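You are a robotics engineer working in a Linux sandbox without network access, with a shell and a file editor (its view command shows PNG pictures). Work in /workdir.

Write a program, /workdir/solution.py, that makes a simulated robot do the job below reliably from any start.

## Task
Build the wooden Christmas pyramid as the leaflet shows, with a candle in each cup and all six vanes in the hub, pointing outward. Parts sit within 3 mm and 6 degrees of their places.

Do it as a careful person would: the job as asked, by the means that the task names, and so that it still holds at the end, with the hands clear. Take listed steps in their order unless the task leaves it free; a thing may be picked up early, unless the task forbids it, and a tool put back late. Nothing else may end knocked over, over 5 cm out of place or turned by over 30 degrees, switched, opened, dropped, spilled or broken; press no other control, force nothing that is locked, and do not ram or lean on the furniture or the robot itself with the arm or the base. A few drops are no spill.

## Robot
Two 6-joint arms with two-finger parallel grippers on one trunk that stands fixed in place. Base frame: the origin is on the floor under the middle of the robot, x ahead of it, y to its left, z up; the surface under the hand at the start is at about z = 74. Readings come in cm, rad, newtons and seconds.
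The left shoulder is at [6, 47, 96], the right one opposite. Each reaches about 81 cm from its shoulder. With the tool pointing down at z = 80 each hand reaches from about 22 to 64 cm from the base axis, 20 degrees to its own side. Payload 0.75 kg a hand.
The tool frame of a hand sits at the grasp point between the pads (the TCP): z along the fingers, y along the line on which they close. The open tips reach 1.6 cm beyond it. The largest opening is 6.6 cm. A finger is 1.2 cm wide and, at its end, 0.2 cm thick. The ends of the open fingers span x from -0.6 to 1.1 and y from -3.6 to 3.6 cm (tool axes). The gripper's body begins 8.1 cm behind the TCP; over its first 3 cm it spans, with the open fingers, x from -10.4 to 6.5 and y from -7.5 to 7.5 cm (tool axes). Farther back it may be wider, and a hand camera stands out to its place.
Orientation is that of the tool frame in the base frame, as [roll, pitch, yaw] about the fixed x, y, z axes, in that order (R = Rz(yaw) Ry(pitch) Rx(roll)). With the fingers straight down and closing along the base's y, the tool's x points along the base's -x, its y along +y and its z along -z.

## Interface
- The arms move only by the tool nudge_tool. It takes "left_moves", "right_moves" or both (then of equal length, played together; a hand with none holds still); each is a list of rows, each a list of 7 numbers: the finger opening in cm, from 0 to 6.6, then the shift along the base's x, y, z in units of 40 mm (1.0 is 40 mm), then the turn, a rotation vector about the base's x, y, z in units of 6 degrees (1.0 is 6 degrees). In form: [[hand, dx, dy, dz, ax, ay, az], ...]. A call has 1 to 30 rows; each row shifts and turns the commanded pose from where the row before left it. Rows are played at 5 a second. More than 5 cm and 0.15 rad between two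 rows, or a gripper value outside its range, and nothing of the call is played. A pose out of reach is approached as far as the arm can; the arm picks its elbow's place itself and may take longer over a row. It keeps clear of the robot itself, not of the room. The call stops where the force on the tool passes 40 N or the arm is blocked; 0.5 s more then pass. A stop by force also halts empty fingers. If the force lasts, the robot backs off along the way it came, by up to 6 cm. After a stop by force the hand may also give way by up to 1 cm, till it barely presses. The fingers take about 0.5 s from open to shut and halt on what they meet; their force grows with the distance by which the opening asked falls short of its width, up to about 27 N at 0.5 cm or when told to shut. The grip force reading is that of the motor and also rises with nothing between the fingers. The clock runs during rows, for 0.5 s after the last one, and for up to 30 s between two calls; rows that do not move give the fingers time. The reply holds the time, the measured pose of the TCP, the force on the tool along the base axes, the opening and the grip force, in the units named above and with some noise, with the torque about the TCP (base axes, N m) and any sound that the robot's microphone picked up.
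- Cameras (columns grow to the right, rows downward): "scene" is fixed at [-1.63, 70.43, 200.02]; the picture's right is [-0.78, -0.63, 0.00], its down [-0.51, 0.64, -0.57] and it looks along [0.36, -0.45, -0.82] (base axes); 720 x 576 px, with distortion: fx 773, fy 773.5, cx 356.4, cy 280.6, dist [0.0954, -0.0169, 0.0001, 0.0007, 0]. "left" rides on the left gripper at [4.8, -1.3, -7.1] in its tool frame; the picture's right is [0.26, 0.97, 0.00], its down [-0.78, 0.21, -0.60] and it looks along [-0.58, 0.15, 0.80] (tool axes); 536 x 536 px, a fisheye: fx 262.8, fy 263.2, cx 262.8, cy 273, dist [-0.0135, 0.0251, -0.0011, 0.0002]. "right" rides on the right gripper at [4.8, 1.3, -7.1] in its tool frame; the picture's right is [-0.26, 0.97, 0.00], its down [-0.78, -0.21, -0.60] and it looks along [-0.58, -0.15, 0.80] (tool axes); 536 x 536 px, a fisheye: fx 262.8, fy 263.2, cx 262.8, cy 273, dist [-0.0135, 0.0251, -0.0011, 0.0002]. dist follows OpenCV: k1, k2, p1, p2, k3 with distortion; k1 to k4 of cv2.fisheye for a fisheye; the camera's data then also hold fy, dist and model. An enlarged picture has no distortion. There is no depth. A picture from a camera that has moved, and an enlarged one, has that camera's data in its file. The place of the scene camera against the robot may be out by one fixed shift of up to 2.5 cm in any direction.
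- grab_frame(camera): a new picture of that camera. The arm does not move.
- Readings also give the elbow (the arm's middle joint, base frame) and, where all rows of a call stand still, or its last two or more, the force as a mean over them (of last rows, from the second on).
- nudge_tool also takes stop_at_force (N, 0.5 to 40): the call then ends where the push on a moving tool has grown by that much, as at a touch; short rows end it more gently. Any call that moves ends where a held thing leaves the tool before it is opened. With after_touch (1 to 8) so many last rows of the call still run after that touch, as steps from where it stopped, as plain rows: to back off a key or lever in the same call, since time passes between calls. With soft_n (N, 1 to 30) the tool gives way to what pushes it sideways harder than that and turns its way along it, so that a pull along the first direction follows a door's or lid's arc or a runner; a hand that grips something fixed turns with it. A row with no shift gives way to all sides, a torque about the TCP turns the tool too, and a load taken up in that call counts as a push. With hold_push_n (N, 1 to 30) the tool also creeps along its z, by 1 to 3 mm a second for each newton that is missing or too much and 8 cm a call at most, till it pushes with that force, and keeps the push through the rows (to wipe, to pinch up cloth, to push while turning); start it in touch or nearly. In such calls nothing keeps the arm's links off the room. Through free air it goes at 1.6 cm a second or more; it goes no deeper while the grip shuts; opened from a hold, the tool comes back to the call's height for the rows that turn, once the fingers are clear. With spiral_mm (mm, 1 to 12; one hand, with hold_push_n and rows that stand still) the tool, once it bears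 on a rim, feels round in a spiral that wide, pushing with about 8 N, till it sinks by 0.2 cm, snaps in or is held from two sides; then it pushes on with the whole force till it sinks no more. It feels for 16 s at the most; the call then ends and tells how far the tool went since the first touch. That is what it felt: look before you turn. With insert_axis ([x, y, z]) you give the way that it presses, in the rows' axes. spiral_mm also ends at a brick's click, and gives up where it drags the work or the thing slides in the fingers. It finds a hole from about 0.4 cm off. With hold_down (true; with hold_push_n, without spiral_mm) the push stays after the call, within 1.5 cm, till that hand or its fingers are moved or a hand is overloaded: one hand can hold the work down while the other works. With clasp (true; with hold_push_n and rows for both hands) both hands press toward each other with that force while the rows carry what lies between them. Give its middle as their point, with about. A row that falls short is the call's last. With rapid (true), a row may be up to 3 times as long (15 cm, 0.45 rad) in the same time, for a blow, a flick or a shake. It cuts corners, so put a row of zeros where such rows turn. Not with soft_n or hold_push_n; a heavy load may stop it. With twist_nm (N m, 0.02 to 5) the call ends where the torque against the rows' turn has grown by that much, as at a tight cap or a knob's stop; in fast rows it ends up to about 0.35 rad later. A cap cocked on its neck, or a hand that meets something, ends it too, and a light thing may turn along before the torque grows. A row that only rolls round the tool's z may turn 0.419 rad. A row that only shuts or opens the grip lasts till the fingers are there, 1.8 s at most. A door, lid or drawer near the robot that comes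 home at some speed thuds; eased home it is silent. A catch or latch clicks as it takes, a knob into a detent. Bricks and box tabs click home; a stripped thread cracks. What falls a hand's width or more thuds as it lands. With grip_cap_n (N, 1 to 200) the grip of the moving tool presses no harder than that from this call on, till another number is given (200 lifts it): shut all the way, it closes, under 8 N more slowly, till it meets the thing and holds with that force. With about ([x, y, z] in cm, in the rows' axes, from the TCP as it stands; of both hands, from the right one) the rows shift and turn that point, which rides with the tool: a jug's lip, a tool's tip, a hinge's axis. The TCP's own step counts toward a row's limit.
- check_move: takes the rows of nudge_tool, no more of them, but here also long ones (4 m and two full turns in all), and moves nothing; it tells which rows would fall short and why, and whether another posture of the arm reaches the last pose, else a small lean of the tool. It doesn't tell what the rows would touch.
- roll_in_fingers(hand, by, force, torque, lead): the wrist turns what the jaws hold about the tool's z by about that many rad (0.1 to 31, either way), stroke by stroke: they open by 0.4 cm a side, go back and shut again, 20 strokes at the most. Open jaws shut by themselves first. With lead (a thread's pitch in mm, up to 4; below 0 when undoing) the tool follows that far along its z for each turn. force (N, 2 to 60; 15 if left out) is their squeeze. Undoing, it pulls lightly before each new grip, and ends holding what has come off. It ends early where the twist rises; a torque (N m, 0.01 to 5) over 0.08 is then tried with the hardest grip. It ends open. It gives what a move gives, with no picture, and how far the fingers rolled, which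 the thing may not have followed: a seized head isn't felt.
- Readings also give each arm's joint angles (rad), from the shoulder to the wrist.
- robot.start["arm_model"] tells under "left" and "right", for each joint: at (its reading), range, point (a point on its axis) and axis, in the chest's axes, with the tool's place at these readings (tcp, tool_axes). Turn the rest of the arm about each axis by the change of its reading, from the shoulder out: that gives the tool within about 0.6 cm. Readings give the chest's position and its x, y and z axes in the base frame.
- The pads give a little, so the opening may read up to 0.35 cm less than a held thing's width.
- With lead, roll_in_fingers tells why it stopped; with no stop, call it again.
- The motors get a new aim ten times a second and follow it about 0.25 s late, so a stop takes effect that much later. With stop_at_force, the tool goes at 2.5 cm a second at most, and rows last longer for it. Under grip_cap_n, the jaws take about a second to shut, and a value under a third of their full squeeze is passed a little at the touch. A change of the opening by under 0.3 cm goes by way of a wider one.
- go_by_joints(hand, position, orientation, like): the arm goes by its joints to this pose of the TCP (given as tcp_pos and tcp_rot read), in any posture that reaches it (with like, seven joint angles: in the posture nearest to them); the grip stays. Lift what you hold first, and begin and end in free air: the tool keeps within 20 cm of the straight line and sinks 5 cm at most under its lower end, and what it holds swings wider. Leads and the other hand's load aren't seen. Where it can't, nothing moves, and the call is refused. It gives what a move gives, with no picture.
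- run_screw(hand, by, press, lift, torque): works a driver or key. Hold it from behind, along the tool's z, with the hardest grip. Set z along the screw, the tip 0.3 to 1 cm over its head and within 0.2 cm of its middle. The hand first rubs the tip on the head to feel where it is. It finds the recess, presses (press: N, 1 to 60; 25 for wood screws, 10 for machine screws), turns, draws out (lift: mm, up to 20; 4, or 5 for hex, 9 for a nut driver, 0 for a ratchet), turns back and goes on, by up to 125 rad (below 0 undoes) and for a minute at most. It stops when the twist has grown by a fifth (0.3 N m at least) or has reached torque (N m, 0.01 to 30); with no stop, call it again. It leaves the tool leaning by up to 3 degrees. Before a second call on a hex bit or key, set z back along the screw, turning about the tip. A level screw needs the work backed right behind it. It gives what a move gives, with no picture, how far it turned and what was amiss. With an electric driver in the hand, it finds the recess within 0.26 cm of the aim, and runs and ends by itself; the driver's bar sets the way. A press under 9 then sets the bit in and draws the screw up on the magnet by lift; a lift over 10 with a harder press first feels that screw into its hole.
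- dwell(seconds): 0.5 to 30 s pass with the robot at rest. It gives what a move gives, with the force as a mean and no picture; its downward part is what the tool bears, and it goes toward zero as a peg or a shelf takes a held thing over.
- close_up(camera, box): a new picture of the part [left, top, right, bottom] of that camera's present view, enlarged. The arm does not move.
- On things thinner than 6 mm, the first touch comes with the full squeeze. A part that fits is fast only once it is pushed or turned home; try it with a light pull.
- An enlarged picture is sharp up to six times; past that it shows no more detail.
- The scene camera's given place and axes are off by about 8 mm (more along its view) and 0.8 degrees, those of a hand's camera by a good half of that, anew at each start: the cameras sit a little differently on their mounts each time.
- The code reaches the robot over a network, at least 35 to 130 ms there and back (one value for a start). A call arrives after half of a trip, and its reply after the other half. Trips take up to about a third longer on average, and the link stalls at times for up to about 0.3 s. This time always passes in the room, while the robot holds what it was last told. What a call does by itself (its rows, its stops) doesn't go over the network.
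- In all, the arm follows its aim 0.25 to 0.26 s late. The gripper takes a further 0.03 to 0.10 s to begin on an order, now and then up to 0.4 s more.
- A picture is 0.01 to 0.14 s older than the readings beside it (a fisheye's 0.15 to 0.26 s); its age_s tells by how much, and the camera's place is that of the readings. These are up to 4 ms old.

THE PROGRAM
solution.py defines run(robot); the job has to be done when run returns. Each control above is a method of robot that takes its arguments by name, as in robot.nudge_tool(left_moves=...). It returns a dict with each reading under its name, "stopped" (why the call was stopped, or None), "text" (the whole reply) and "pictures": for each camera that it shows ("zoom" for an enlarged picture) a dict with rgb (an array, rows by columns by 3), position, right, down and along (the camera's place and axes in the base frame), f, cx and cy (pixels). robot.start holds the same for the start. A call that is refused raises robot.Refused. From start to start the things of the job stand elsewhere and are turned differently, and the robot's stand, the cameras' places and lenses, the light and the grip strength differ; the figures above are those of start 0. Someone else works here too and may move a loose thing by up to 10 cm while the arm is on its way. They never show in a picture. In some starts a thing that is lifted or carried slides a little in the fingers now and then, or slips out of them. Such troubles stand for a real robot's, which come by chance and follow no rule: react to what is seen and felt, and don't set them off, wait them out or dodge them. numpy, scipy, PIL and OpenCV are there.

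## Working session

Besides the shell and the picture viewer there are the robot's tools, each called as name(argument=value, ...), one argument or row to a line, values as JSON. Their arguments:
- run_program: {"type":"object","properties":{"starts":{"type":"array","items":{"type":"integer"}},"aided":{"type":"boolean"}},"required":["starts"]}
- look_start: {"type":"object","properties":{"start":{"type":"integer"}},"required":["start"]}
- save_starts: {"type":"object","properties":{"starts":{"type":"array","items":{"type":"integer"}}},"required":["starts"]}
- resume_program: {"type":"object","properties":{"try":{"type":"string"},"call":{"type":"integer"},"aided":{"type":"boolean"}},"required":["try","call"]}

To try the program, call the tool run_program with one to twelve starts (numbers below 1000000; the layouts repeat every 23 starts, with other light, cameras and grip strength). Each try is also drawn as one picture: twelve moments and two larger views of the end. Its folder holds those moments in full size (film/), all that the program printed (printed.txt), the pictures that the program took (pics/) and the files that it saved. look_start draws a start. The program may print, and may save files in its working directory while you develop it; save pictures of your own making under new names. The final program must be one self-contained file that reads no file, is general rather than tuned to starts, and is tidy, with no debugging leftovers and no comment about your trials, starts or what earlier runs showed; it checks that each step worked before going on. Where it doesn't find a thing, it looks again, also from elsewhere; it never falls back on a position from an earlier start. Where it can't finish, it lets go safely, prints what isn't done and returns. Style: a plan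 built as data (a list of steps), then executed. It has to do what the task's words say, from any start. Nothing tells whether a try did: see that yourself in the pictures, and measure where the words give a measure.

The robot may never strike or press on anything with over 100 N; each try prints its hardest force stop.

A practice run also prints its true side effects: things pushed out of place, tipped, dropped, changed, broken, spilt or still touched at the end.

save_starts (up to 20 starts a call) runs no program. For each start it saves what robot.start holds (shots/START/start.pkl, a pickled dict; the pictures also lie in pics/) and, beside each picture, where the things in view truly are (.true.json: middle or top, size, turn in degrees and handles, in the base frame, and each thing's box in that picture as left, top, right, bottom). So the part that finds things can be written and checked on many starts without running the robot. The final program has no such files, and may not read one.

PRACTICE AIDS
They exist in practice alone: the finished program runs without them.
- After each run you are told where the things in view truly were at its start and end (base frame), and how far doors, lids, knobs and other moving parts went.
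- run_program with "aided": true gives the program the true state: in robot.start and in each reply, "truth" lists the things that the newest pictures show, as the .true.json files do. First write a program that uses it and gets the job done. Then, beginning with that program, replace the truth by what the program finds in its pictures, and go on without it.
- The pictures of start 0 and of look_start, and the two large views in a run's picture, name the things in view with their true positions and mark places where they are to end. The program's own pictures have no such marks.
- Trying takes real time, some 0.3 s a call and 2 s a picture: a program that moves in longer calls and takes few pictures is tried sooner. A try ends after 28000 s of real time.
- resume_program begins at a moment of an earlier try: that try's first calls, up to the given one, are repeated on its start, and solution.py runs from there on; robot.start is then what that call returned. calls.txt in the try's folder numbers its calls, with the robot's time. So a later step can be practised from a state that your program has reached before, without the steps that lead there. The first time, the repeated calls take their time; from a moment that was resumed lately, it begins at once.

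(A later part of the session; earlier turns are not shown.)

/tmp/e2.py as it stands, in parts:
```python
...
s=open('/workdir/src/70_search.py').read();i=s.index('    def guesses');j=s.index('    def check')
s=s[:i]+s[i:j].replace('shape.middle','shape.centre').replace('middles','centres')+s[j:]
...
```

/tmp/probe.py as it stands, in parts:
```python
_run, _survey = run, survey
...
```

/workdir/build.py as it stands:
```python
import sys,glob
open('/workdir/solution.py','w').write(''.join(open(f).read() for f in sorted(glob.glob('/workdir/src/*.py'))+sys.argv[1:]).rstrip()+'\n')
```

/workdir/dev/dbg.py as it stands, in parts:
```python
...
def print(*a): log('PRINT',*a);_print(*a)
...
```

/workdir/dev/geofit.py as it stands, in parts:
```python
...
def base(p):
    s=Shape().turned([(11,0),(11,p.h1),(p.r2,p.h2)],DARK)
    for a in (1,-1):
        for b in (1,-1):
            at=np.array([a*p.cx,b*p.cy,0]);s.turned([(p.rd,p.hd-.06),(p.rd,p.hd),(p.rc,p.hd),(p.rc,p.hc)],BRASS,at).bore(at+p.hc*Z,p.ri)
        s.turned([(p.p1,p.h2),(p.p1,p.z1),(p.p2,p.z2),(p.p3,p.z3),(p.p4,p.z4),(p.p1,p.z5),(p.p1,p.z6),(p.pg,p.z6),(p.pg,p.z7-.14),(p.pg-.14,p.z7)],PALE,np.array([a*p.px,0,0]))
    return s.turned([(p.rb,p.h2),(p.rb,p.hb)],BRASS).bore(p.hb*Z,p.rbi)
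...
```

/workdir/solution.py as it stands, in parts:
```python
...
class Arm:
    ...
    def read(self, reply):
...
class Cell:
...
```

```bash
cd /workdir; sed -i 's/>349/>350/' /tmp/r6.py; (timeout 40 python3 /tmp/r6.py probe > /tmp/pA.txt 2>&1 &); timeout 40 python3 /tmp/r6.py real | tail -n +2; echo PROBE; tail -n +2 /tmp/pA.txt
```

```text
left real start [0.988 0.994 1.019] probe [1.044 1.013 0.949]
right real start [1.007 1.003 0.991] probe [1.061 1.018 0.931]
True [[-1.0, -0.0, 23.0], [0.0, -1.0, -50.0], [0.0, 1.0, -79.0], [1.0, -0.0, -95.0]]
missing []
PROBE
left real start [0.988 0.994 1.019] probe [1.044 1.013 0.949]
right real start [1.007 1.003 0.991] probe [1.061 1.018 0.931]
True [[-0.0, -1.0, 16.0], [1.0, -0.0, -58.0], [-1.0, 0.0, 24.0], [-0.0, 1.0, -79.0]]
```

```bash
cd /workdir; cat >> /tmp/probe.py <<'E'
import time as _time
_t0 = _time.time()
class _Over(BaseException): pass
_call = Cell.call
def _limited(s, name, **a):
    if s.reply['t'] > 1000 or _time.time() - _t0 > 330: raise _Over()
    return _call(s, name, **a)
Cell.call = _limited
def survey(cell):
    cell.arms['left'].balance, cell.arms['right'].balance = np.array([.988, .994, 1.019]), np.array([1.007, 1.003, .991])
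    for t in cell.kit:
        t.handled = t.kind in ('candle', 'spindle')
    _survey(cell)
    print('missing', [t.kind for t in cell.kit if not t.found])
_run2 = run
def run(robot):
    try: _run2(robot)
    except _Over: print('time limit')
E
python3 build.py /tmp/probe.py; python3 -c "exec(open('solution.py').read())" && echo ok
```

```text
ok
```

resume_program(
  try="058_start558",
  call=309,
)

```text
start 558: the program ran to its end; ended at 751 s after 145 calls; force stops 0; side effects: none; picture: runs/061_start558/film.png
truly, at the start (base frame, cm): pyramid base middle [50.9, 13.4, 83.0], turned -78.0 degrees; small red candle middle [28.8, 43.2, 78.1], turned -73.0 degrees; small red candle middle [30.0, 39.4, 78.1], turned -73.0 degrees; small red candle middle [31.1, 35.6, 78.1], turned -73.0 degrees; small red candle middle [32.3, 31.7, 78.1], turned -73.0 degrees; carousel spindle middle [58.3, 59.3, 83.9], turned -169.0 degrees; turned fir middle [51.3, 36.7, 78.0], turned 22.0 degrees; red crossbar middle [64.0, 45.9, 74.6], turned 0.0 degrees; fan hub middle [49.9, -11.6, 76.6], turned -66.0 degrees; fan vane middle [29.1, 13.1, 75.0], turned -164.0 degrees; fan vane middle [36.2, -6.5, 76.6], turned 0.0 degrees; fan vane middle [36.2, -11.5, 76.6], turned 0.0 degrees; fan vane middle [27.9, -31.7, 75.0], turned -95.0 degrees; fan vane middle [36.2, -21.5, 76.6], turned 0.0 degrees; fan vane middle [51.6, -25.7, 75.0], turned -7.0 degrees; vane block middle [32.0, -14.0, 75.3], turned -90.0 degrees
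truly, at the end (base frame, cm): pyramid base middle [50.9, 13.4, 83.0], turned -78.0 degrees; small red candle middle [45.9, 5.7, 79.8], turned -164.0 degrees; small red candle middle [55.9, 21.0, 79.8], turned 16.0 degrees; small red candle middle [58.6, 8.3, 79.8], turned -78.0 degrees; small red candle middle [43.2, 18.4, 79.8], turned -171.0 degrees; carousel spindle middle [50.9, 13.4, 86.1], turned 95.0 degrees; turned fir middle [51.3, 37.6, 78.0], turned 23.0 degrees; red crossbar middle [64.0, 45.9, 74.6], turned 0.0 degrees; fan hub middle [49.9, -11.6, 76.6], turned -66.0 degrees; fan vane middle [36.2, -6.5, 76.6], turned 0.0 degrees; fan vane middle [36.2, -11.5, 76.6], turned 0.0 degrees; fan vane middle [27.9, -31.7, 75.0], turned -95.0 degrees; fan vane middle [36.2, -21.5, 76.6], turned 0.0 degrees; fan vane middle [51.6, -25.7, 75.0], turned -7.0 degrees; candle block middle [30.7, 37.5, 75.0], turned -73.0 degrees; spindle block middle [47.0, 47.0, 75.0], turned -90.0 degrees
missing []
566 pick left z8.8 t105
   in hand off by [[-0.0, -0.02, -0.0], [-0.0, 0.01, -0.0]] tilt 103
626 pass left z8.8 t104
   in hand off by [[0.68, -1.12, -0.04], [0.0, -0.0, -1.05]] tilt 58
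665 seat right z17.5 t75
The pyramid is built.
```

```bash
cd /workdir; python3 build.py; python3 -c "exec(open('solution.py').read())" && echo ok; cp solution.py bak/solution_062.py; md5sum solution.py; diff solution.py bak/solution_058.py; awk 'length>120' solution.py | wc -l
```

```text
ok
fe06a1d1454446dde5d0a1d05a47a7cd  solution.py
1558,1560d1557
<     spindle = fan(17.5 * Z, Y, -Z, range(0, 76, 15), 1.0) + fan(12.5 * Z, Y, -Z, range(45, 91, 15), 1.0)
<     spindle += fan(8.8 * Z, Y, -Z, range(60, 106, 15), 1.0, 1, CARRY_ONLY)
<     spindle += fan(12.5 * Z, Y, -Z, [120], 1.0, 2, CARRY_ONLY)[:1]
1562a1560
>         spindle=fan(17.5 * Z, Y, -Z, range(0, 76, 15), 1.0) + fan(12.5 * Z, Y, -Z, range(45, 91, 15), 1.0),
1564c1562
<         candle=candle, fir=fir, spindle=spindle, crossbar=crossbar_grips(), vane=vane_grips())
---
>         candle=candle, fir=fir, crossbar=crossbar_grips(), vane=vane_grips())
0
```

run_program(
  starts=[564,565,566,567,568,569,570,571,572,573,574,581],
)

```text
start 564: the program ran to its end; ended at 1857 s after 1267 calls; force stops 0; side effects: none; picture: runs/062_start564/film.png
truly, at the start (base frame, cm): pyramid base middle [50.2, 2.2, 83.0], turned -100.0 degrees; small red candle middle [34.3, 36.8, 78.1], turned -87.0 degrees; small red candle middle [34.5, 32.8, 78.1], turned -87.0 degrees; small red candle middle [34.7, 28.8, 78.1], turned -87.0 degrees; small red candle middle [34.9, 24.8, 78.1], turned -87.0 degrees; carousel spindle middle [46.4, 41.3, 83.9], turned 80.0 degrees; turned fir middle [43.3, 22.7, 78.0], turned 42.0 degrees; red crossbar middle [73.9, 32.3, 74.6], turned -40.0 degrees; fan hub middle [54.8, -20.3, 76.6], turned 129.0 degrees; fan vane middle [42.0, -13.9, 75.0],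 turned -31.0 degrees; fan vane middle [31.4, -31.2, 75.0], turned -106.0 degrees; fan vane middle [65.3, -20.1, 75.0], turned 89.0 degrees; fan vane middle [41.2, -31.5, 76.6], turned 0.0 degrees; fan vane middle [54.5, -38.5, 75.0], turned 159.0 degrees; fan vane middle [55.5, -53.7, 75.0], turned 24.0 degrees; vane block middle [37.0, -29.0, 75.3], turned -90.0 degrees
truly, at the end (base frame, cm): pyramid base middle [44.9, 6.7, 83.0], turned -99.0 degrees; small red candle middle [50.4, -0.8, 79.8], turned -83.0 degrees; small red candle middle [39.5, 14.1, 79.8], turned -54.0 degrees; small red candle middle [52.4, 12.1, 79.8], turned 96.0 degrees; small red candle middle [37.5, 1.3, 79.8], turned -113.0 degrees; carousel spindle middle [45.0, 6.7, 86.1], turned 23.0 degrees; turned fir middle [44.9, 6.7, 82.6], turned 93.0 degrees; red crossbar middle [45.0, 6.7, 91.1], turned -99.0 degrees; fan hub middle [45.0, 6.7, 95.8], turned -39.0 degrees; fan vane middle [39.1, 11.5, 95.5], turned 141.0 degrees; fan vane middle [37.9, 4.1, 95.5], turned -159.0 degrees; fan vane middle [52.1, 9.4, 95.5], turned 21.0 degrees; fan vane middle [43.7, -0.7, 95.5], turned -100.0 degrees; fan vane middle [46.3, 14.2, 95.5], turned 80.0 degrees; fan vane middle [50.8, 1.9, 95.5], turned -39.0 degrees; candle block middle [34.7, 30.4, 75.0], turned -87.0 degrees
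Setback: the base is not where it was
Setback: the right arm stopped in row 3 (right hand): the held thing left the tool; the commanded pose is now the measured one
Setback: the vane is not where it was
Setback: the vane is not where it was
Setback: the right arm stopped in row 4 (right hand): the held thing left the tool; the commanded pose is now the measured one
The pyramid is built.

start 565: the program ran to its end; ended at 1830 s after 1269 calls; force stops 0; side effects: none; picture: runs/062_start565/film.png
truly, at the start (base frame, cm): pyramid base middle [55.5, -1.4, 83.0], turned 106.0 degrees; small red candle middle [33.7, 28.2, 78.1], turned -83.0 degrees; small red candle middle [34.1, 24.2, 78.1], turned -83.0 degrees; small red candle middle [34.6, 20.2, 78.1], turned -83.0 degrees; small red candle middle [35.0, 16.2, 78.1], turned -83.0 degrees; carousel spindle middle [65.6, 33.2, 83.4], turned -29.0 degrees; turned fir middle [36.7, -2.7, 78.0], turned 6.0 degrees; red crossbar middle [62.3, 16.8, 74.6], turned 10.0 degrees; fan hub middle [63.1, -25.6, 76.6], turned 24.0 degrees; fan vane middle [47.0, -27.7, 75.0], turned 75.0 degrees; fan vane middle [35.4, -17.5, 75.0], turned 59.0 degrees; fan vane middle [40.0, -57.2, 75.0], turned -162.0 degrees; fan vane middle [64.3, -38.4, 75.0], turned -46.0 degrees; fan vane middle [46.2, -44.1, 75.0], turned 80.0 degrees; fan vane middle [54.1, -41.1, 75.0], turned -93.0 degrees; vane block middle [37.1, -32.3, 75.3], turned -99.0 degrees
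truly, at the end (base frame, cm): pyramid base middle [51.6, -0.7, 83.0], turned 85.0 degrees; small red candle middle [45.7, 6.4, 79.8], turned -65.0 degrees; small red candle middle [58.6, 5.1, 79.8], turned -65.0 degrees; small red candle middle [57.5, -7.8, 79.8], turned -95.0 degrees; small red candle middle [44.5, -6.7, 79.8], turned 24.0 degrees; carousel spindle middle [51.6, -0.7, 86.1], turned -18.0 degrees; turned fir middle [51.6, -0.7, 82.6], turned 129.0 degrees; red crossbar middle [51.6, -0.8, 91.1], turned -95.0 degrees; fan hub middle [51.5, -0.7, 95.8], turned -110.0 degrees; fan vane middle [59.0, 0.7, 95.5], turned 10.0 degrees; fan vane middle [46.6, 5.1, 95.5], turned 130.0 degrees; fan vane middle [54.1, 6.5, 95.5], turned 70.0 degrees; fan vane middle [44.1, -2.0, 95.5], turned -170.0 degrees; fan vane middle [56.4, -6.5, 95.5], turned -50.0 degrees; fan vane middle [49.1, -7.8, 95.5], turned -108.0 degrees; vane block middle [37.1, -32.3, 75.3], turned -99.0 degrees
Setback: the candle is not where it was
The pyramid is built.

start 566: the program ran to its end; ended at 1605 s after 1070 calls; force stops 0; side effects: none; picture: runs/062_start566/film.png
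truly, at the start (base frame, cm): pyramid base middle [40.2, 11.8, 83.0], turned -74.0 degrees; small red candle middle [30.1, 44.4, 78.1], turned -83.0 degrees; small red candle middle [30.6, 40.4, 78.1], turned -83.0 degrees; small red candle middle [31.1, 36.5, 78.1], turned -83.0 degrees; small red candle middle [31.6, 32.5, 78.1], turned -83.0 degrees; carousel spindle middle [61.9, 51.2, 83.4], turned 171.0 degrees; turned fir middle [42.2, 47.6, 78.0], turned -52.0 degrees; red crossbar middle [59.2, 19.0, 74.6], turned 99.0 degrees; fan hub middle [55.9, -9.1, 76.6], turned -85.0 degrees; fan vane middle [44.4, -7.6, 75.0], turned -12.0 degrees; fan vane middle [32.3, -45.8, 75.0], turned -96.0 degrees; fan vane middle [35.4, -17.4, 76.6], turned 3.0 degrees; fan vane middle [47.2, -19.3, 75.0], turned 23.0 degrees; fan vane middle [57.7, -29.2, 75.0], turned 20.0 degrees; fan vane middle [44.0, -36.3, 75.0], turned -34.0 degrees; vane block middle [31.4, -20.2, 75.3], turned -87.0 degrees
truly, at the end (base frame, cm): pyramid base middle [40.2, 11.8, 83.0], turned -74.0 degrees; small red candle middle [32.2, 16.2, 79.8], turned 165.0 degrees; small red candle middle [44.7, 19.8, 79.8], turned -104.0 degrees; small red candle middle [48.2, 7.2, 79.8], turned -15.0 degrees; small red candle middle [35.7, 3.8, 79.8], turned -29.0 degrees; carousel spindle middle [40.2, 11.7, 86.1], turned 90.0 degrees; turned fir middle [40.2, 11.7, 82.6], turned 63.0 degrees; red crossbar middle [40.2, 11.8, 91.1], turned 106.0 degrees; fan hub middle [40.3, 11.8, 95.8], turned -29.0 degrees; fan vane middle [33.6, 15.4, 95.5], turned 151.0 degrees; fan vane middle [46.7, 15.7, 95.4], turned 31.0 degrees; fan vane middle [40.5, 4.2, 95.5], turned -89.0 degrees; fan vane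 middle [46.9, 8.2, 95.5], turned -29.0 degrees; fan vane middle [40.1, 19.4, 95.5], turned 91.0 degrees; fan vane middle [33.8, 7.9, 95.5], turned -149.0 degrees; candle block middle [31.0, 38.4, 75.0], turned -83.0 degrees
Setback: the hub is not where it was
Setback: the right arm stopped in row 16 (right hand): the held thing left the tool; the commanded pose is now the measured one
The pyramid is built.

start 567: the program ran to its end; ended at 1865 s after 1295 calls; force stops 0; side effects: none; picture: runs/062_start567/film.png
truly, at the start (base frame, cm): pyramid base middle [54.4, 6.8, 83.0], turned 1.0 degrees; small red candle middle [35.3, 42.2, 78.1], turned -83.0 degrees; small red candle middle [35.7, 38.3, 78.1], turned -83.0 degrees; small red candle middle [36.2, 34.3, 78.1], turned -83.0 degrees; small red candle middle [36.6, 30.3, 78.1], turned -83.0 degrees; carousel spindle middle [69.5, 44.1, 83.9], turned -14.0 degrees; turned fir middle [55.8, 26.3, 78.0], turned 130.0 degrees; red crossbar middle [71.2, 28.2, 74.6], turned -48.0 degrees; fan hub middle [54.2, -16.5, 76.6], turned -66.0 degrees; fan vane middle [37.2, -3.5, 75.0], turned -132.0 degrees; fan vane middle [34.8, 16.9, 75.0], turned 165.0 degrees; fan vane middle [42.7, -29.3, 75.0], turned 85.0 degrees; fan vane middle [54.1, -40.1, 75.0], turned -9.0 degrees; fan vane middle [32.2, -22.6, 75.0], turned -98.0 degrees; fan vane middle [54.0, -35.8, 75.0], turned 172.0 degrees; vane block middle [37.0, -24.0, 75.3], turned -90.0 degrees
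truly, at the end (base frame, cm): pyramid base middle [58.3, 1.4, 83.0], turned -12.0 degrees; small red candle middle [50.6, -3.7, 79.8], turned 79.0 degrees; small red candle middle [66.0, 6.4, 79.8], turned 108.0 degrees; small red candle middle [63.3, -6.3, 79.8], turned -164.0 degrees; small red candle middle [53.3, 9.1, 79.8], turned -42.0 degrees; carousel spindle middle [58.3, 1.4, 86.1], turned -24.0 degrees; turned fir middle [58.3, 1.3, 82.6], turned 109.0 degrees; red crossbar middle [58.3, 1.3, 91.1], turned -12.0 degrees; fan hub middle [58.3, 1.3, 95.8], turned 75.0 degrees; fan vane middle [60.3, 8.6, 95.5], turned 75.0 degrees; fan vane middle [65.7, 3.3, 95.5], turned 15.0 degrees; fan vane middle [63.7, -4.0, 95.5], turned -45.0 degrees; fan vane middle [51.1, -0.8, 95.5], turned -163.0 degrees; fan vane middle [56.4, -6.0, 95.5], turned -105.0 degrees; fan vane middle [53.0, 6.7, 95.5], turned 136.0 degrees; candle block middle [36.0, 36.2, 75.0], turned -83.0 degrees
Setback: the base is not where it was
Setback: the vane sticks on its way in
The pyramid is built.

start 568: the program ran to its end; ended at 1717 s after 1225 calls; force stops 0; side effects: none; picture: runs/062_start568/film.png
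truly, at the start (base frame, cm): pyramid base middle [47.0, 5.0, 83.0], turned -90.0 degrees; small red candle middle [27.3, 33.6, 78.1], turned -82.0 degrees; small red candle middle [27.9, 29.7, 78.1], turned -82.0 degrees; small red candle middle [28.4, 25.7, 78.1], turned -82.0 degrees; small red candle middle [29.0, 21.8, 78.1], turned -82.0 degrees; carousel spindle middle [40.2, 24.2, 83.9], turned -150.0 degrees; turned fir middle [63.6, 12.7, 78.0], turned 80.0 degrees; red crossbar middle [67.2, 33.2, 74.6], turned 17.0 degrees; fan hub middle [57.9, -19.6, 76.6], turned 51.0 degrees; fan vane middle [30.1, 1.9, 75.0], turned -137.0 degrees; fan vane middle [46.8, -13.8, 75.0], turned -82.0 degrees; fan vane middle [62.1, -31.8, 75.0], turned -36.0 degrees; fan vane middle [35.4, -25.0, 76.6], turned 2.0 degrees; fan vane middle [48.5, -32.8, 75.0], turned -30.0 degrees; fan vane middle [35.7, -35.0, 76.6], turned 2.0 degrees; candle block middle [28.1, 27.7, 75.0], turned -82.0 degrees
truly, at the end (base frame, cm): pyramid base middle [47.0, 5.0, 83.0], turned -90.0 degrees; small red candle middle [40.5, 11.5, 79.8], turned -78.0 degrees; small red candle middle [40.6, -1.6, 79.8], turned 136.0 degrees; small red candle middle [53.5, -1.5, 79.8], turned -75.0 degrees; small red candle middle [53.5, 11.5, 79.8], turned 62.0 degrees; carousel spindle middle [47.0, 4.9, 86.1], turned -161.0 degrees; turned fir middle [47.1, 5.0, 82.6], turned 101.0 degrees; red crossbar middle [47.0, 5.0, 91.1], turned -90.0 degrees; fan hub middle [47.0, 5.0, 95.8], turned -112.0 degrees; fan vane middle [42.4, 11.0, 95.5], turned 126.0 degrees; fan vane middle [49.8, 12.0, 95.5], turned 68.0 degrees; fan vane middle [54.5, 6.0, 95.5], turned 8.0 degrees; fan vane middle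 [44.2, -2.1, 95.5], turned -111.0 degrees; fan vane middle [51.7, -1.0, 95.5], turned -52.0 degrees; fan vane middle [39.5, 3.9, 95.5], turned -172.0 degrees; candle block middle [28.4, 27.7, 75.0], turned -81.0 degrees
Setback: the vane is far from its way in
The pyramid is built.

start 569: the program ran to its end; ended at 1986 s after 1254 calls; force stops 0; side effects: none; picture: runs/062_start569/film.png
truly, at the start (base frame, cm): pyramid base middle [59.5, 6.6, 83.0], turned 89.0 degrees; small red candle middle [39.5, 41.6, 78.1], turned -86.0 degrees; small red candle middle [39.8, 37.6, 78.1], turned -86.0 degrees; small red candle middle [40.1, 33.7, 78.1], turned -86.0 degrees; small red candle middle [40.4, 29.7, 78.1], turned -86.0 degrees; carousel spindle middle [50.5, 35.0, 84.4], turned -98.0 degrees; turned fir middle [58.2, 23.2, 78.0], turned -99.0 degrees; red crossbar middle [66.7, 34.4, 74.6], turned -89.0 degrees; fan hub middle [63.0, -12.2, 76.6], turned 170.0 degrees; fan vane middle [49.2, -12.6, 76.6], turned -3.0 degrees; fan vane middle [51.7, -22.2, 75.0], turned -10.0 degrees; fan vane middle [38.0, -18.1, 75.0], turned -101.0 degrees; fan vane middle [72.8, -29.6, 75.0], turned 169.0 degrees; fan vane middle [38.1, 6.5, 75.0], turned 51.0 degrees; fan vane middle [47.7, -47.2, 75.0], turned -128.0 degrees; candle block middle [39.9, 35.6, 75.0], turned -86.0 degrees
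truly, at the end (base frame, cm): pyramid base middle [51.9, 0.7, 83.0], turned 85.0 degrees; small red candle middle [57.8, -6.4, 79.8], turned -77.0 degrees; small red candle middle [59.0, 6.5, 79.8], turned -66.0 degrees; small red candle middle [44.8, -5.2, 79.8], turned 145.0 degrees; small red candle middle [46.0, 7.8, 79.8], turned -97.0 degrees; carousel spindle middle [51.9, 0.7, 86.1], turned 21.0 degrees; turned fir middle [51.9, 0.7, 82.6], turned -8.0 degrees; red crossbar middle [51.9, 0.7, 91.1], turned -95.0 degrees; fan hub middle [51.9, 0.7, 95.8], turned 7.0 degrees; fan vane middle [47.3, 6.8, 95.5], turned 127.0 degrees; fan vane middle [44.4, -0.4, 95.5], turned -171.0 degrees; fan vane middle [49.0, -6.3, 95.5], turned -113.0 degrees; fan vane middle [59.4, 1.6, 95.5], turned 7.0 degrees; fan vane middle [54.9, 7.7, 95.5], turned 67.0 degrees; fan vane middle [56.4, -5.3, 95.5], turned -53.0 degrees; candle block middle [40.0, 35.7, 75.0], turned -86.0 degrees
Setback: the vane does not get down to the table here
Setback: the vane has moved
The pyramid is built.

start 570: the program ran to its end; ended at 1667 s after 1145 calls; force stops 0; side effects: none; picture: runs/062_start570/film.png
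truly, at the start (base frame, cm): pyramid base middle [52.0, -5.0, 83.0], turned -90.0 degrees; small red candle middle [34.9, 28.7, 78.1], turned -90.0 degrees; small red candle middle [35.0, 24.7, 78.1], turned -90.0 degrees; small red candle middle [35.0, 20.7, 78.1], turned -90.0 degrees; small red candle middle [35.0, 16.7, 78.1], turned -90.0 degrees; carousel spindle middle [49.7, 33.5, 83.4], turned 138.0 degrees; turned fir middle [36.0, 2.2, 78.0], turned -19.0 degrees; red crossbar middle [65.8, 16.1, 74.6], turned 142.0 degrees; fan hub middle [61.9, -24.2, 76.6], turned -158.0 degrees; fan vane middle [40.1, -21.4, 76.6], turned 13.0 degrees; fan vane middle [41.2, -26.3, 76.6], turned 13.0 degrees; fan vane middle [60.2, -40.2, 75.0], turned 33.0 degrees; fan vane middle [43.4, -36.0, 76.6], turned 13.0 degrees; fan vane middle [33.6, -8.4, 75.0], turned 18.0 degrees; fan vane middle [37.5, -55.0, 75.0], turned 136.0 degrees; candle block middle [35.0, 22.7, 75.0], turned -90.0 degrees
truly, at the end (base frame, cm): pyramid base middle [52.1, -5.0, 83.0], turned -90.0 degrees; small red candle middle [45.6, 1.5, 79.8], turned -45.0 degrees; small red candle middle [58.5, -11.5, 79.8], turned -59.0 degrees; small red candle middle [45.5, -11.5, 79.8], turned 125.0 degrees; small red candle middle [58.6, 1.4, 79.8], turned 135.0 degrees; carousel spindle middle [52.1, -5.0, 86.1], turned 29.0 degrees; turned fir middle [52.1, -5.0, 82.6], turned -124.0 degrees; red crossbar middle [52.1, -5.0, 91.1], turned 90.0 degrees; fan hub middle [52.1, -5.0, 95.8], turned 54.0 degrees; fan vane middle [47.6, -11.1, 95.5], turned -126.0 degrees; fan vane middle [49.1, 2.0, 95.5], turned 113.0 degrees; fan vane middle [55.1, -12.0, 95.5], turned -66.0 degrees; fan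 vane middle [44.6, -4.0, 95.5], turned 171.0 degrees; fan vane middle [56.6, 1.1, 95.5], turned 54.0 degrees; fan vane middle [59.6, -5.8, 95.5], turned -6.0 degrees; vane block middle [38.7, -34.5, 75.3], turned -77.0 degrees
Setback: the left arm stopped in row 12 (left hand): the held thing left the tool; the commanded pose is now the measured one
The pyramid is built.

start 571: the program ran to its end; ended at 1687 s after 1192 calls; force stops 0; side effects: none; picture: runs/062_start571/film.png
truly, at the start (base frame, cm): pyramid base middle [56.5, 1.6, 83.0], turned -114.0 degrees; small red candle middle [34.4, 27.4, 78.1], turned -92.0 degrees; small red candle middle [34.3, 23.4, 78.1], turned -92.0 degrees; small red candle middle [34.2, 19.4, 78.1], turned -92.0 degrees; small red candle middle [34.1, 15.4, 78.1], turned -92.0 degrees; carousel spindle middle [65.5, 34.7, 83.4], turned -60.0 degrees; turned fir middle [36.1, 7.4, 78.0], turned -179.0 degrees; red crossbar middle [44.7, 30.4, 74.6], turned -83.0 degrees; fan hub middle [57.0, -20.6, 76.6], turned 88.0 degrees; fan vane middle [32.1, -7.0, 75.0], turned 152.0 degrees; fan vane middle [41.2, -21.5, 76.6], turned 0.0 degrees; fan vane middle [47.0, -33.2, 75.0], turned 53.0 degrees; fan vane middle [66.4, -32.1, 75.0], turned 111.0 degrees; fan vane middle [30.1, -24.8, 75.0], turned 81.0 degrees; fan vane middle [44.7, -48.0, 75.0], turned -168.0 degrees; vane block middle [37.0, -29.0, 75.3], turned -90.0 degrees
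truly, at the end (base frame, cm): pyramid base middle [54.8, 4.4, 83.0], turned -94.0 degrees; small red candle middle [47.8, -1.6, 79.8], turned -2.0 degrees; small red candle middle [61.8, 10.4, 79.8], turned -64.0 degrees; small red candle middle [60.8, -2.5, 79.8], turned -139.0 degrees; small red candle middle [48.8, 11.4, 79.8], turned -80.0 degrees; carousel spindle middle [54.8, 4.4, 86.1], turned -97.0 degrees; turned fir middle [54.8, 4.4, 82.6], turned -46.0 degrees; red crossbar middle [54.9, 4.5, 91.1], turned -94.0 degrees; fan hub middle [54.8, 4.4, 95.8], turned 34.0 degrees; fan vane middle [47.9, 7.5, 95.5], turned 157.0 degrees; fan vane middle [48.5, 0.1, 95.5], turned -146.0 degrees; fan vane middle [55.5, -3.1, 95.5], turned -84.0 degrees; fan vane middle [61.0, 8.7, 95.5], turned 34.0 degrees; fan vane middle [61.6, 1.2, 95.5], turned -26.0 degrees; fan vane middle [54.3, 12.0, 95.5], turned 94.0 degrees; vane block middle [36.9, -29.0, 75.3], turned -90.0 degrees
Setback: the base is not where it was
The pyramid is built.

start 572: the program ran to its end; ended at 1810 s after 1195 calls; force stops 0; side effects: none; picture: runs/062_start572/film.png
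truly, at the start (base frame, cm): pyramid base middle [54.0, -0.8, 83.0], turned -8.0 degrees; small red candle middle [34.5, 28.3, 78.1], turned -73.0 degrees; small red candle middle [35.7, 24.5, 78.1], turned -73.0 degrees; small red candle middle [36.9, 20.7, 78.1], turned -73.0 degrees; small red candle middle [38.1, 16.9, 78.1], turned -73.0 degrees; carousel spindle middle [56.9, 42.6, 83.4], turned 111.0 degrees; turned fir middle [48.9, 21.1, 78.0], turned -47.0 degrees; red crossbar middle [69.4, 27.4, 74.6], turned 100.0 degrees; fan hub middle [58.7, -22.9, 76.6], turned 164.0 degrees; fan vane middle [32.8, -13.9, 75.0], turned -154.0 degrees; fan vane middle [61.1, -38.3, 75.0], turned 78.0 degrees; fan vane middle [43.7, -57.4, 75.0], turned 167.0 degrees; fan vane middle [45.7, -23.1, 75.0], turned 72.0 degrees; fan vane middle [34.6, -3.0, 75.0], turned 39.0 degrees; fan vane middle [54.1, -37.3, 75.0], turned -128.0 degrees; vane block middle [37.0, -29.0, 75.3], turned -90.0 degrees
truly, at the end (base frame, cm): pyramid base middle [54.1, -0.8, 83.0], turned -8.0 degrees; small red candle middle [61.4, 4.7, 79.8], turned 5.0 degrees; small red candle middle [59.6, -8.2, 79.8], turned -113.0 degrees; small red candle middle [48.5, 6.5, 79.8], turned -83.0 degrees; small red candle middle [46.7, -6.4, 79.8], turned 35.0 degrees; carousel spindle middle [54.0, -0.9, 86.1], turned -73.0 degrees; turned fir middle [54.0, -0.9, 82.6], turned 172.0 degrees; red crossbar middle [54.1, -0.9, 91.1], turned -8.0 degrees; fan hub middle [54.0, -0.9, 95.8], turned -159.0 degrees; fan vane middle [48.1, 3.9, 95.5], turned 141.0 degrees; fan vane middle [61.2, 1.7, 95.5], turned 19.0 degrees; fan vane middle [46.9, -3.4, 95.5], turned -162.0 degrees; fan vane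 middle [59.9, -5.7, 95.5], turned -39.0 degrees; fan vane middle [52.8, -8.3, 95.5], turned -99.0 degrees; fan vane middle [55.2, 6.6, 95.5], turned 81.0 degrees; vane block middle [37.0, -29.0, 75.3], turned -90.0 degrees
Setback: the right arm stopped in row 4 (right hand): the held thing left the tool; the commanded pose is now the measured one
The pyramid is built.

start 573: the program ran to its end; ended at 1801 s after 1188 calls; force stops 0; side effects: none; picture: runs/062_start573/film.png
truly, at the start (base frame, cm): pyramid base middle [49.8, -5.7, 83.0], turned 80.0 degrees; small red candle middle [34.0, 30.8, 78.1], turned -94.0 degrees; small red candle middle [33.8, 26.8, 78.1], turned -94.0 degrees; small red candle middle [33.5, 22.8, 78.1], turned -94.0 degrees; small red candle middle [33.2, 18.8, 78.1], turned -94.0 degrees; carousel spindle middle [47.4, 25.5, 84.4], turned -96.0 degrees; turned fir middle [39.2, 39.4, 78.0], turned -53.0 degrees; red crossbar middle [53.8, 16.6, 74.6], turned 178.0 degrees; fan hub middle [30.4, -12.1, 76.6], turned 85.0 degrees; fan vane middle [25.5, -27.8, 75.0], turned 87.0 degrees; fan vane middle [30.5, 1.7, 75.0], turned -62.0 degrees; fan vane middle [53.9, -57.6, 75.0], turned -129.0 degrees; fan vane middle [41.0, -41.9, 75.0], turned -178.0 degrees; fan vane middle [50.8, -25.6, 75.0], turned 100.0 degrees; fan vane middle [28.1, -48.5, 75.0], turned -92.0 degrees; vane block middle [32.0, -34.0, 75.3], turned -90.0 degrees
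truly, at the end (base frame, cm): pyramid base middle [49.8, -5.7, 83.0], turned 80.0 degrees; small red candle middle [42.3, -10.9, 79.8], turned 115.0 degrees; small red candle middle [55.1, -13.2, 79.8], turned -102.0 degrees; small red candle middle [57.3, -0.5, 79.8], turned 110.0 degrees; small red candle middle [44.5, 1.9, 79.8], turned -103.0 degrees; carousel spindle middle [49.8, -5.6, 86.1], turned 12.0 degrees; turned fir middle [49.8, -5.7, 82.6], turned 80.0 degrees; red crossbar middle [49.9, -5.7, 91.1], turned 80.0 degrees; fan hub middle [49.8, -5.7, 95.8], turned -179.0 degrees; fan vane middle [46.4, -12.4, 95.5], turned -116.0 degrees; fan vane middle [53.4, 1.0, 95.5], turned 61.0 degrees; fan vane middle [53.8, -12.1, 95.5], turned -58.0 degrees; fan vane middle [42.2, -5.9, 95.5], turned -179.0 degrees; fan vane middle [57.4, -5.5, 95.5], turned 1.0 degrees; fan vane middle [45.8, 0.8, 95.5], turned 122.0 degrees; vane block middle [32.3, -34.0, 75.3], turned -89.0 degrees
The pyramid is built.

start 574: the program ran to its end; ended at 1850 s after 1248 calls; force stops 0; side effects: none; picture: runs/062_start574/film.png
truly, at the start (base frame, cm): pyramid base middle [51.4, 0.7, 83.0], turned -93.0 degrees; small red candle middle [33.3, 27.8, 78.1], turned -95.0 degrees; small red candle middle [32.9, 23.8, 78.1], turned -95.0 degrees; small red candle middle [32.6, 19.9, 78.1], turned -95.0 degrees; small red candle middle [32.2, 15.9, 78.1], turned -95.0 degrees; carousel spindle middle [47.0, 20.4, 83.9], turned -72.0 degrees; turned fir middle [41.5, 42.7, 78.0], turned 41.0 degrees; red crossbar middle [66.5, 22.6, 74.6], turned 86.0 degrees; fan hub middle [62.7, -29.6, 76.6], turned 7.0 degrees; fan vane middle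 [32.7, -46.7, 75.0], turned -93.0 degrees; fan vane middle [34.1, -9.5, 75.0], turned -139.0 degrees; fan vane middle [31.2, 4.6, 75.0], turned 76.0 degrees; fan vane middle [62.9, -17.8, 75.0], turned -21.0 degrees; fan vane middle [41.2, -36.5, 76.6], turned 0.0 degrees; fan vane middle [54.3, -44.0, 75.0], turned 144.0 degrees; vane block middle [37.0, -29.0, 75.3], turned -90.0 degrees
truly, at the end (base frame, cm): pyramid base middle [51.4, 0.7, 83.0], turned -93.0 degrees; small red candle middle [44.5, -5.5, 79.8], turned 56.0 degrees; small red candle middle [57.6, -6.1, 79.8], turned -65.0 degrees; small red candle middle [45.3, 7.6, 79.8], turned -96.0 degrees; small red candle middle [58.2, 6.8, 79.8], turned 117.0 degrees; carousel spindle middle [51.4, 0.7, 86.1], turned 65.0 degrees; turned fir middle [51.4, 0.7, 82.6], turned 173.0 degrees; red crossbar middle [51.5, 0.7, 91.1], turned 87.0 degrees; fan hub middle [51.4, 0.7, 95.8], turned -159.0 degrees; fan vane middle [44.4, -2.1, 95.5], turned -159.0 degrees; fan vane middle [52.6, 8.2, 95.5], turned 81.0 degrees; fan vane middle [58.5, 3.4, 95.5], turned 21.0 degrees; fan vane middle [57.4, -4.1, 95.5], turned -39.0 degrees; fan vane middle [45.6, 5.5, 95.5], turned 140.0 degrees; fan vane middle [50.5, -6.8, 95.5], turned -96.0 degrees; vane block middle [37.1, -28.9, 75.3], turned -90.0 degrees
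Setback: the crossbar is not where it was
The pyramid is built.

start 581: the program ran to its end; ended at 1734 s after 1194 calls; force stops 0; side effects: none; picture: runs/062_start581/film.png
truly, at the start (base frame, cm): pyramid base middle [50.9, 13.4, 83.0], turned -78.0 degrees; small red candle middle [28.8, 43.2, 78.1], turned -73.0 degrees; small red candle middle [30.0, 39.4, 78.1], turned -73.0 degrees; small red candle middle [31.1, 35.6, 78.1], turned -73.0 degrees; small red candle middle [32.3, 31.7, 78.1], turned -73.0 degrees; carousel spindle middle [58.3, 59.3, 83.9], turned -169.0 degrees; turned fir middle [51.3, 36.7, 78.0], turned 22.0 degrees; red crossbar middle [64.0, 45.9, 74.6], turned 0.0 degrees; fan hub middle [49.9, -11.6, 76.6], turned -66.0 degrees; fan vane middle [29.1, 13.1, 75.0], turned -164.0 degrees; fan vane middle [36.2, -6.5, 76.6], turned 0.0 degrees; fan vane middle [36.2, -11.5, 76.6], turned 0.0 degrees; fan vane middle [27.9, -31.7, 75.0], turned -95.0 degrees; fan vane middle [36.2, -21.5, 76.6], turned 0.0 degrees; fan vane middle [51.6, -25.7, 75.0], turned -7.0 degrees; vane block middle [32.0, -14.0, 75.3], turned -90.0 degrees
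truly, at the end (base frame, cm): pyramid base middle [45.9, 12.5, 83.0], turned -94.0 degrees; small red candle middle [39.0, 6.5, 79.8], turned -49.0 degrees; small red candle middle [51.9, 5.6, 79.8], turned -78.0 degrees; small red candle middle [52.9, 18.6, 79.8], turned -20.0 degrees; small red candle middle [39.8, 19.5, 79.8], turned -100.0 degrees; carousel spindle middle [45.9, 12.5, 86.1], turned 117.0 degrees; turned fir middle [45.9, 12.5, 82.6], turned -20.0 degrees; red crossbar middle [45.9, 12.6, 91.1], turned -94.0 degrees; fan hub middle [45.9, 12.6, 95.8], turned 123.0 degrees; fan vane middle [53.5, 13.0, 95.5], turned 3.0 degrees; fan vane middle [38.3, 12.1, 95.5], turned -177.0 degrees; fan vane middle [42.5, 5.8, 95.5], turned -117.0 degrees; fan vane middle [49.4, 19.3, 95.5], turned 61.0 degrees; fan vane middle [41.9, 19.0, 95.5], turned 121.0 degrees; fan vane middle [50.1, 6.3, 95.5], turned -57.0 degrees; candle block middle [30.8, 37.6, 75.0], turned -74.0 degrees
Setback: the jaws missed the vane
Setback: the vane sticks on its way in
The pyramid is built.
```

```bash
cd /workdir; md5sum solution.py bak/solution_062.py; cat > /tmp/m5.py <<'E'
import numpy as np,cv2
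# base(x,y,yaw), candles, spindle, fir, crossbar(x,y,yaw), hub(x,y,yaw), vanes
D={564:"44.9 6.7 -99|50.4 -.8 39.5 14.1 52.4 12.1 37.5 1.3|45 6.7 44.9 6.7|45 6.7 -99|45 6.7 -39|39.1 11.5 141 37.9 4.1 -159 52.1 9.4 21 43.7 -.7 -100 46.3 14.2 80 50.8 1.9 -39",
565:"51.6 -.7 85|45.7 6.4 58.6 5.1 57.5 -7.8 44.5 -6.7|51.6 -.7 51.6 -.7|51.6 -.8 -95|51.5 -.7 -110|59 .7 10 46.6 5.1 130 54.1 6.5 70 44.1 -2 -170 56.4 -6.5 -50 49.1 -7.8 -108",
566:"40.2 11.8 -74|32.2 16.2 44.7 19.8 48.2 7.2 35.7 3.8|40.2 11.7 40.2 11.7|40.2 11.8 106|40.3 11.8 -29|33.6 15.4 151 46.7 15.7 31 40.5 4.2 -89 46.9 8.2 -29 40.1 19.4 91 33.8 7.9 -149",
567:"58.3 1.4 -12|50.6 -3.7 66 6.4 63.3 -6.3 53.3 9.1|58.3 1.4 58.3 1.3|58.3 1.3 -12|58.3 1.3 75|60.3 8.6 75 65.7 3.3 15 63.7 -4 -45 51.1 -.8 -163 56.4 -6 -105 53 6.7 136",
568:"47 5 -90|40.5 11.5 40.6 -1.6 53.5 -1.5 53.5 11.5|47 4.9 47.1 5|47 5 -90|47 5 -112|42.4 11 126 49.8 12 68 54.5 6 8 44.2 -2.1 -111 51.7 -1 -52 39.5 3.9 -172",
569:"51.9 .7 85|57.8 -6.4 59 6.5 44.8 -5.2 46 7.8|51.9 .7 51.9 .7|51.9 .7 -95|51.9 .7 7|47.3 6.8 127 44.4 -.4 -171 49 -6.3 -113 59.4 1.6 7 54.9 7.7 67 56.4 -5.3 -53",
570:"52.1 -5 -90|45.6 1.5 58.5 -11.5 45.5 -11.5 58.6 1.4|52.1 -5 52.1 -5|52.1 -5 90|52.1 -5 54|47.6 -11.1 -126 49.1 2 113 55.1 -12 -66 44.6 -4 171 56.6 1.1 54 59.6 -5.8 -6",
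571:"54.8 4.4 -94|47.8 -1.6 61.8 10.4 60.8 -2.5 48.8 11.4|54.8 4.4 54.8 4.4|54.9 4.5 -94|54.8 4.4 34|47.9 7.5 157 48.5 .1 -146 55.5 -3.1 -84 61 8.7 34 61.6 1.2 -26 54.3 12 94",
572:"54.1 -.8 -8|61.4 4.7 59.6 -8.2 48.5 6.5 46.7 -6.4|54 -.9 54 -.9|54.1 -.9 -8|54 -.9 -159|48.1 3.9 141 61.2 1.7 19 46.9 -3.4 -162 59.9 -5.7 -39 52.8 -8.3 -99 55.2 6.6 81",
573:"49.8 -5.7 80|42.3 -10.9 55.1 -13.2 57.3 -.5 44.5 1.9|49.8 -5.6 49.8 -5.7|49.9 -5.7 80|49.8 -5.7 -179|46.4 -12.4 -116 53.4 1 61 53.8 -12.1 -58 42.2 -5.9 -179 57.4 -5.5 1 45.8 .8 122",
574:"51.4 .7 -93|44.5 -5.5 57.6 -6.1 45.3 7.6 58.2 6.8|51.4 .7 51.4 .7|51.5 .7 87|51.4 .7 -159|44.4 -2.1 -159 52.6 8.2 81 58.5 3.4 21 57.4 -4.1 -39 45.6 5.5 140 50.5 -6.8 -96",
581:"45.9 12.5 -94|39 6.5 51.9 5.6 52.9 18.6 39.8 19.5|45.9 12.5 45.9 12.5|45.9 12.6 -94|45.9 12.6 123|53.5 13 3 38.3 12.1 -177 42.5 5.8 -117 49.4 19.3 61 41.9 19 121 50.1 6.3 -57"}
def ring(c,r,a): a=np.radians(a);return c[:2]+r*np.c_[np.cos(a),np.sin(a)]
def off(P,Q): return 10*np.linalg.norm(P[:,None]-Q,axis=2).min(0).max()
for n,s in D.items():
    b,c,sf,x,h,v=(np.array(p.split(),float) for p in s.split('|'));v=v.reshape(6,3)
    print(n,'candles %.1f mm, axis %.1f mm, bar %d deg, vanes %.1f mm %d deg'%(off(c.reshape(4,2),ring(b,9.2,b[2]+45+90*np.arange(4))),off(b[None,:2],np.array([sf[:2],sf[2:],x[:2],h[:2]])),abs((x[2]-b[2]+90)%180-90),off(v[:,:2],ring(h,7.58,h[2]+60*np.arange(6))),np.abs((v[:,2]-h[2]+30)%60-30).max()))
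ims=[]
for n in D:
    import glob;f=sorted(glob.glob('runs/062_start%d/film/*'%n));im=cv2.imread('runs/062_start%d/film.png'%n)[600:1000,70:570].copy();cv2.putText(im,str(n),(5,20),0,.7,(255,255,255),2);ims.append(im)
cv2.imwrite('m.png',np.vstack([np.hstack(ims[i:i+4]) for i in (0,4,8)]))
E
python3 /tmp/m5.py
```

```text
fe06a1d1454446dde5d0a1d05a47a7cd  solution.py
fe06a1d1454446dde5d0a1d05a47a7cd  bak/solution_062.py
564 candles 1.1 mm, axis 1.0 mm, bar 0 deg, vanes 1.4 mm 1 deg
565 candles 1.2 mm, axis 1.0 mm, bar 0 deg, vanes 1.9 mm 2 deg
566 candles 1.5 mm, axis 1.0 mm, bar 0 deg, vanes 1.0 mm 0 deg
567 candles 0.9 mm, axis 1.0 mm, bar 0 deg, vanes 1.8 mm 2 deg
568 candles 1.4 mm, axis 1.0 mm, bar 0 deg, vanes 0.8 mm 2 deg
569 candles 1.3 mm, axis 0.0 mm, bar 0 deg, vanes 1.8 mm 2 deg
570 candles 1.1 mm, axis 0.0 mm, bar 0 deg, vanes 2.1 mm 3 deg
571 candles 0.7 mm, axis 1.4 mm, bar 0 deg, vanes 2.4 mm 3 deg
572 candles 0.8 mm, axis 1.4 mm, bar 0 deg, vanes 2.2 mm 3 deg
573 candles 0.8 mm, axis 1.0 mm, bar 0 deg, vanes 2.8 mm 3 deg
574 candles 0.8 mm, axis 1.0 mm, bar 0 deg, vanes 2.9 mm 3 deg
581 candles 0.9 mm, axis 1.0 mm, bar 0 deg, vanes 1.4 mm 2 deg
```

View /workdir/m.png

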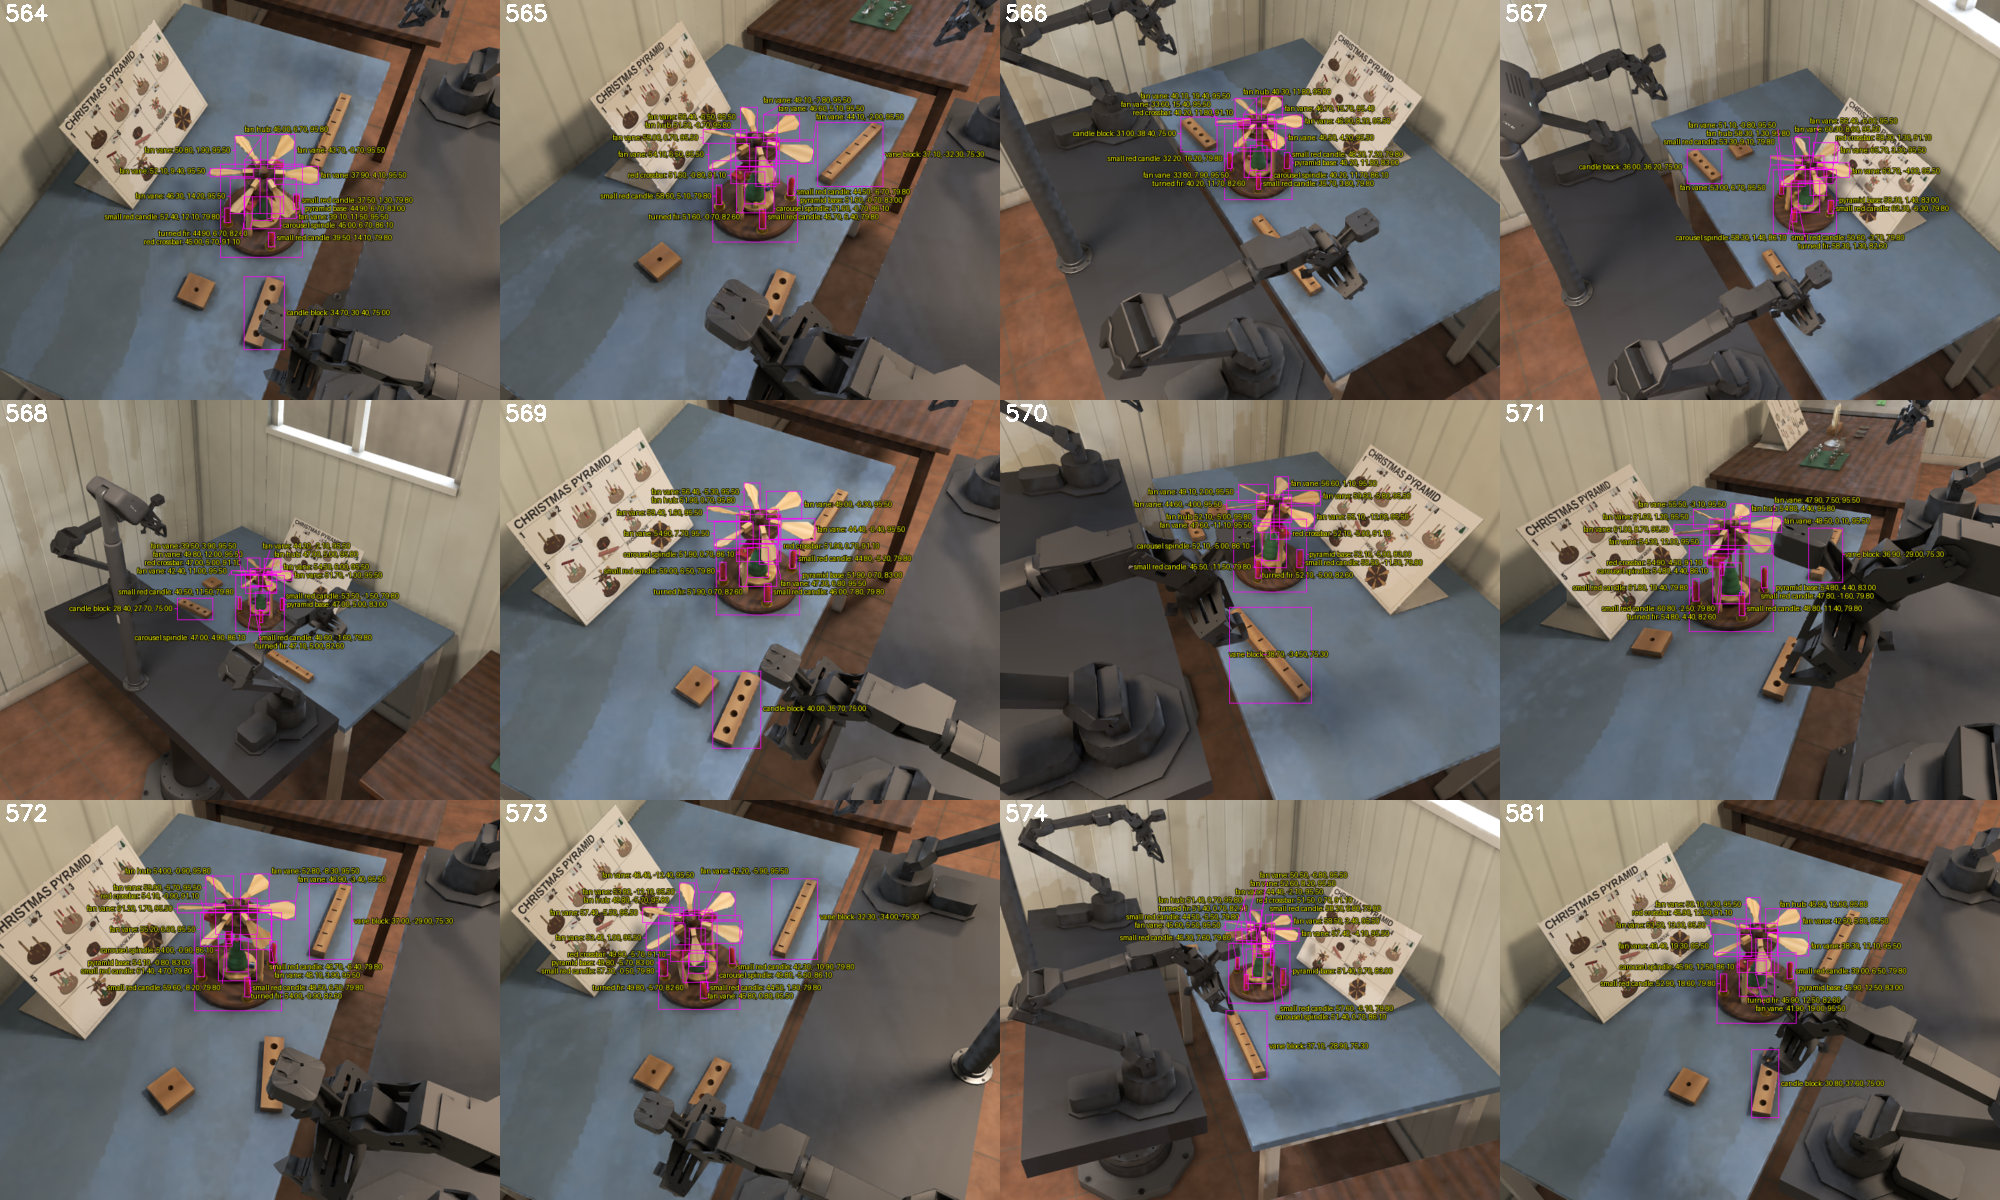

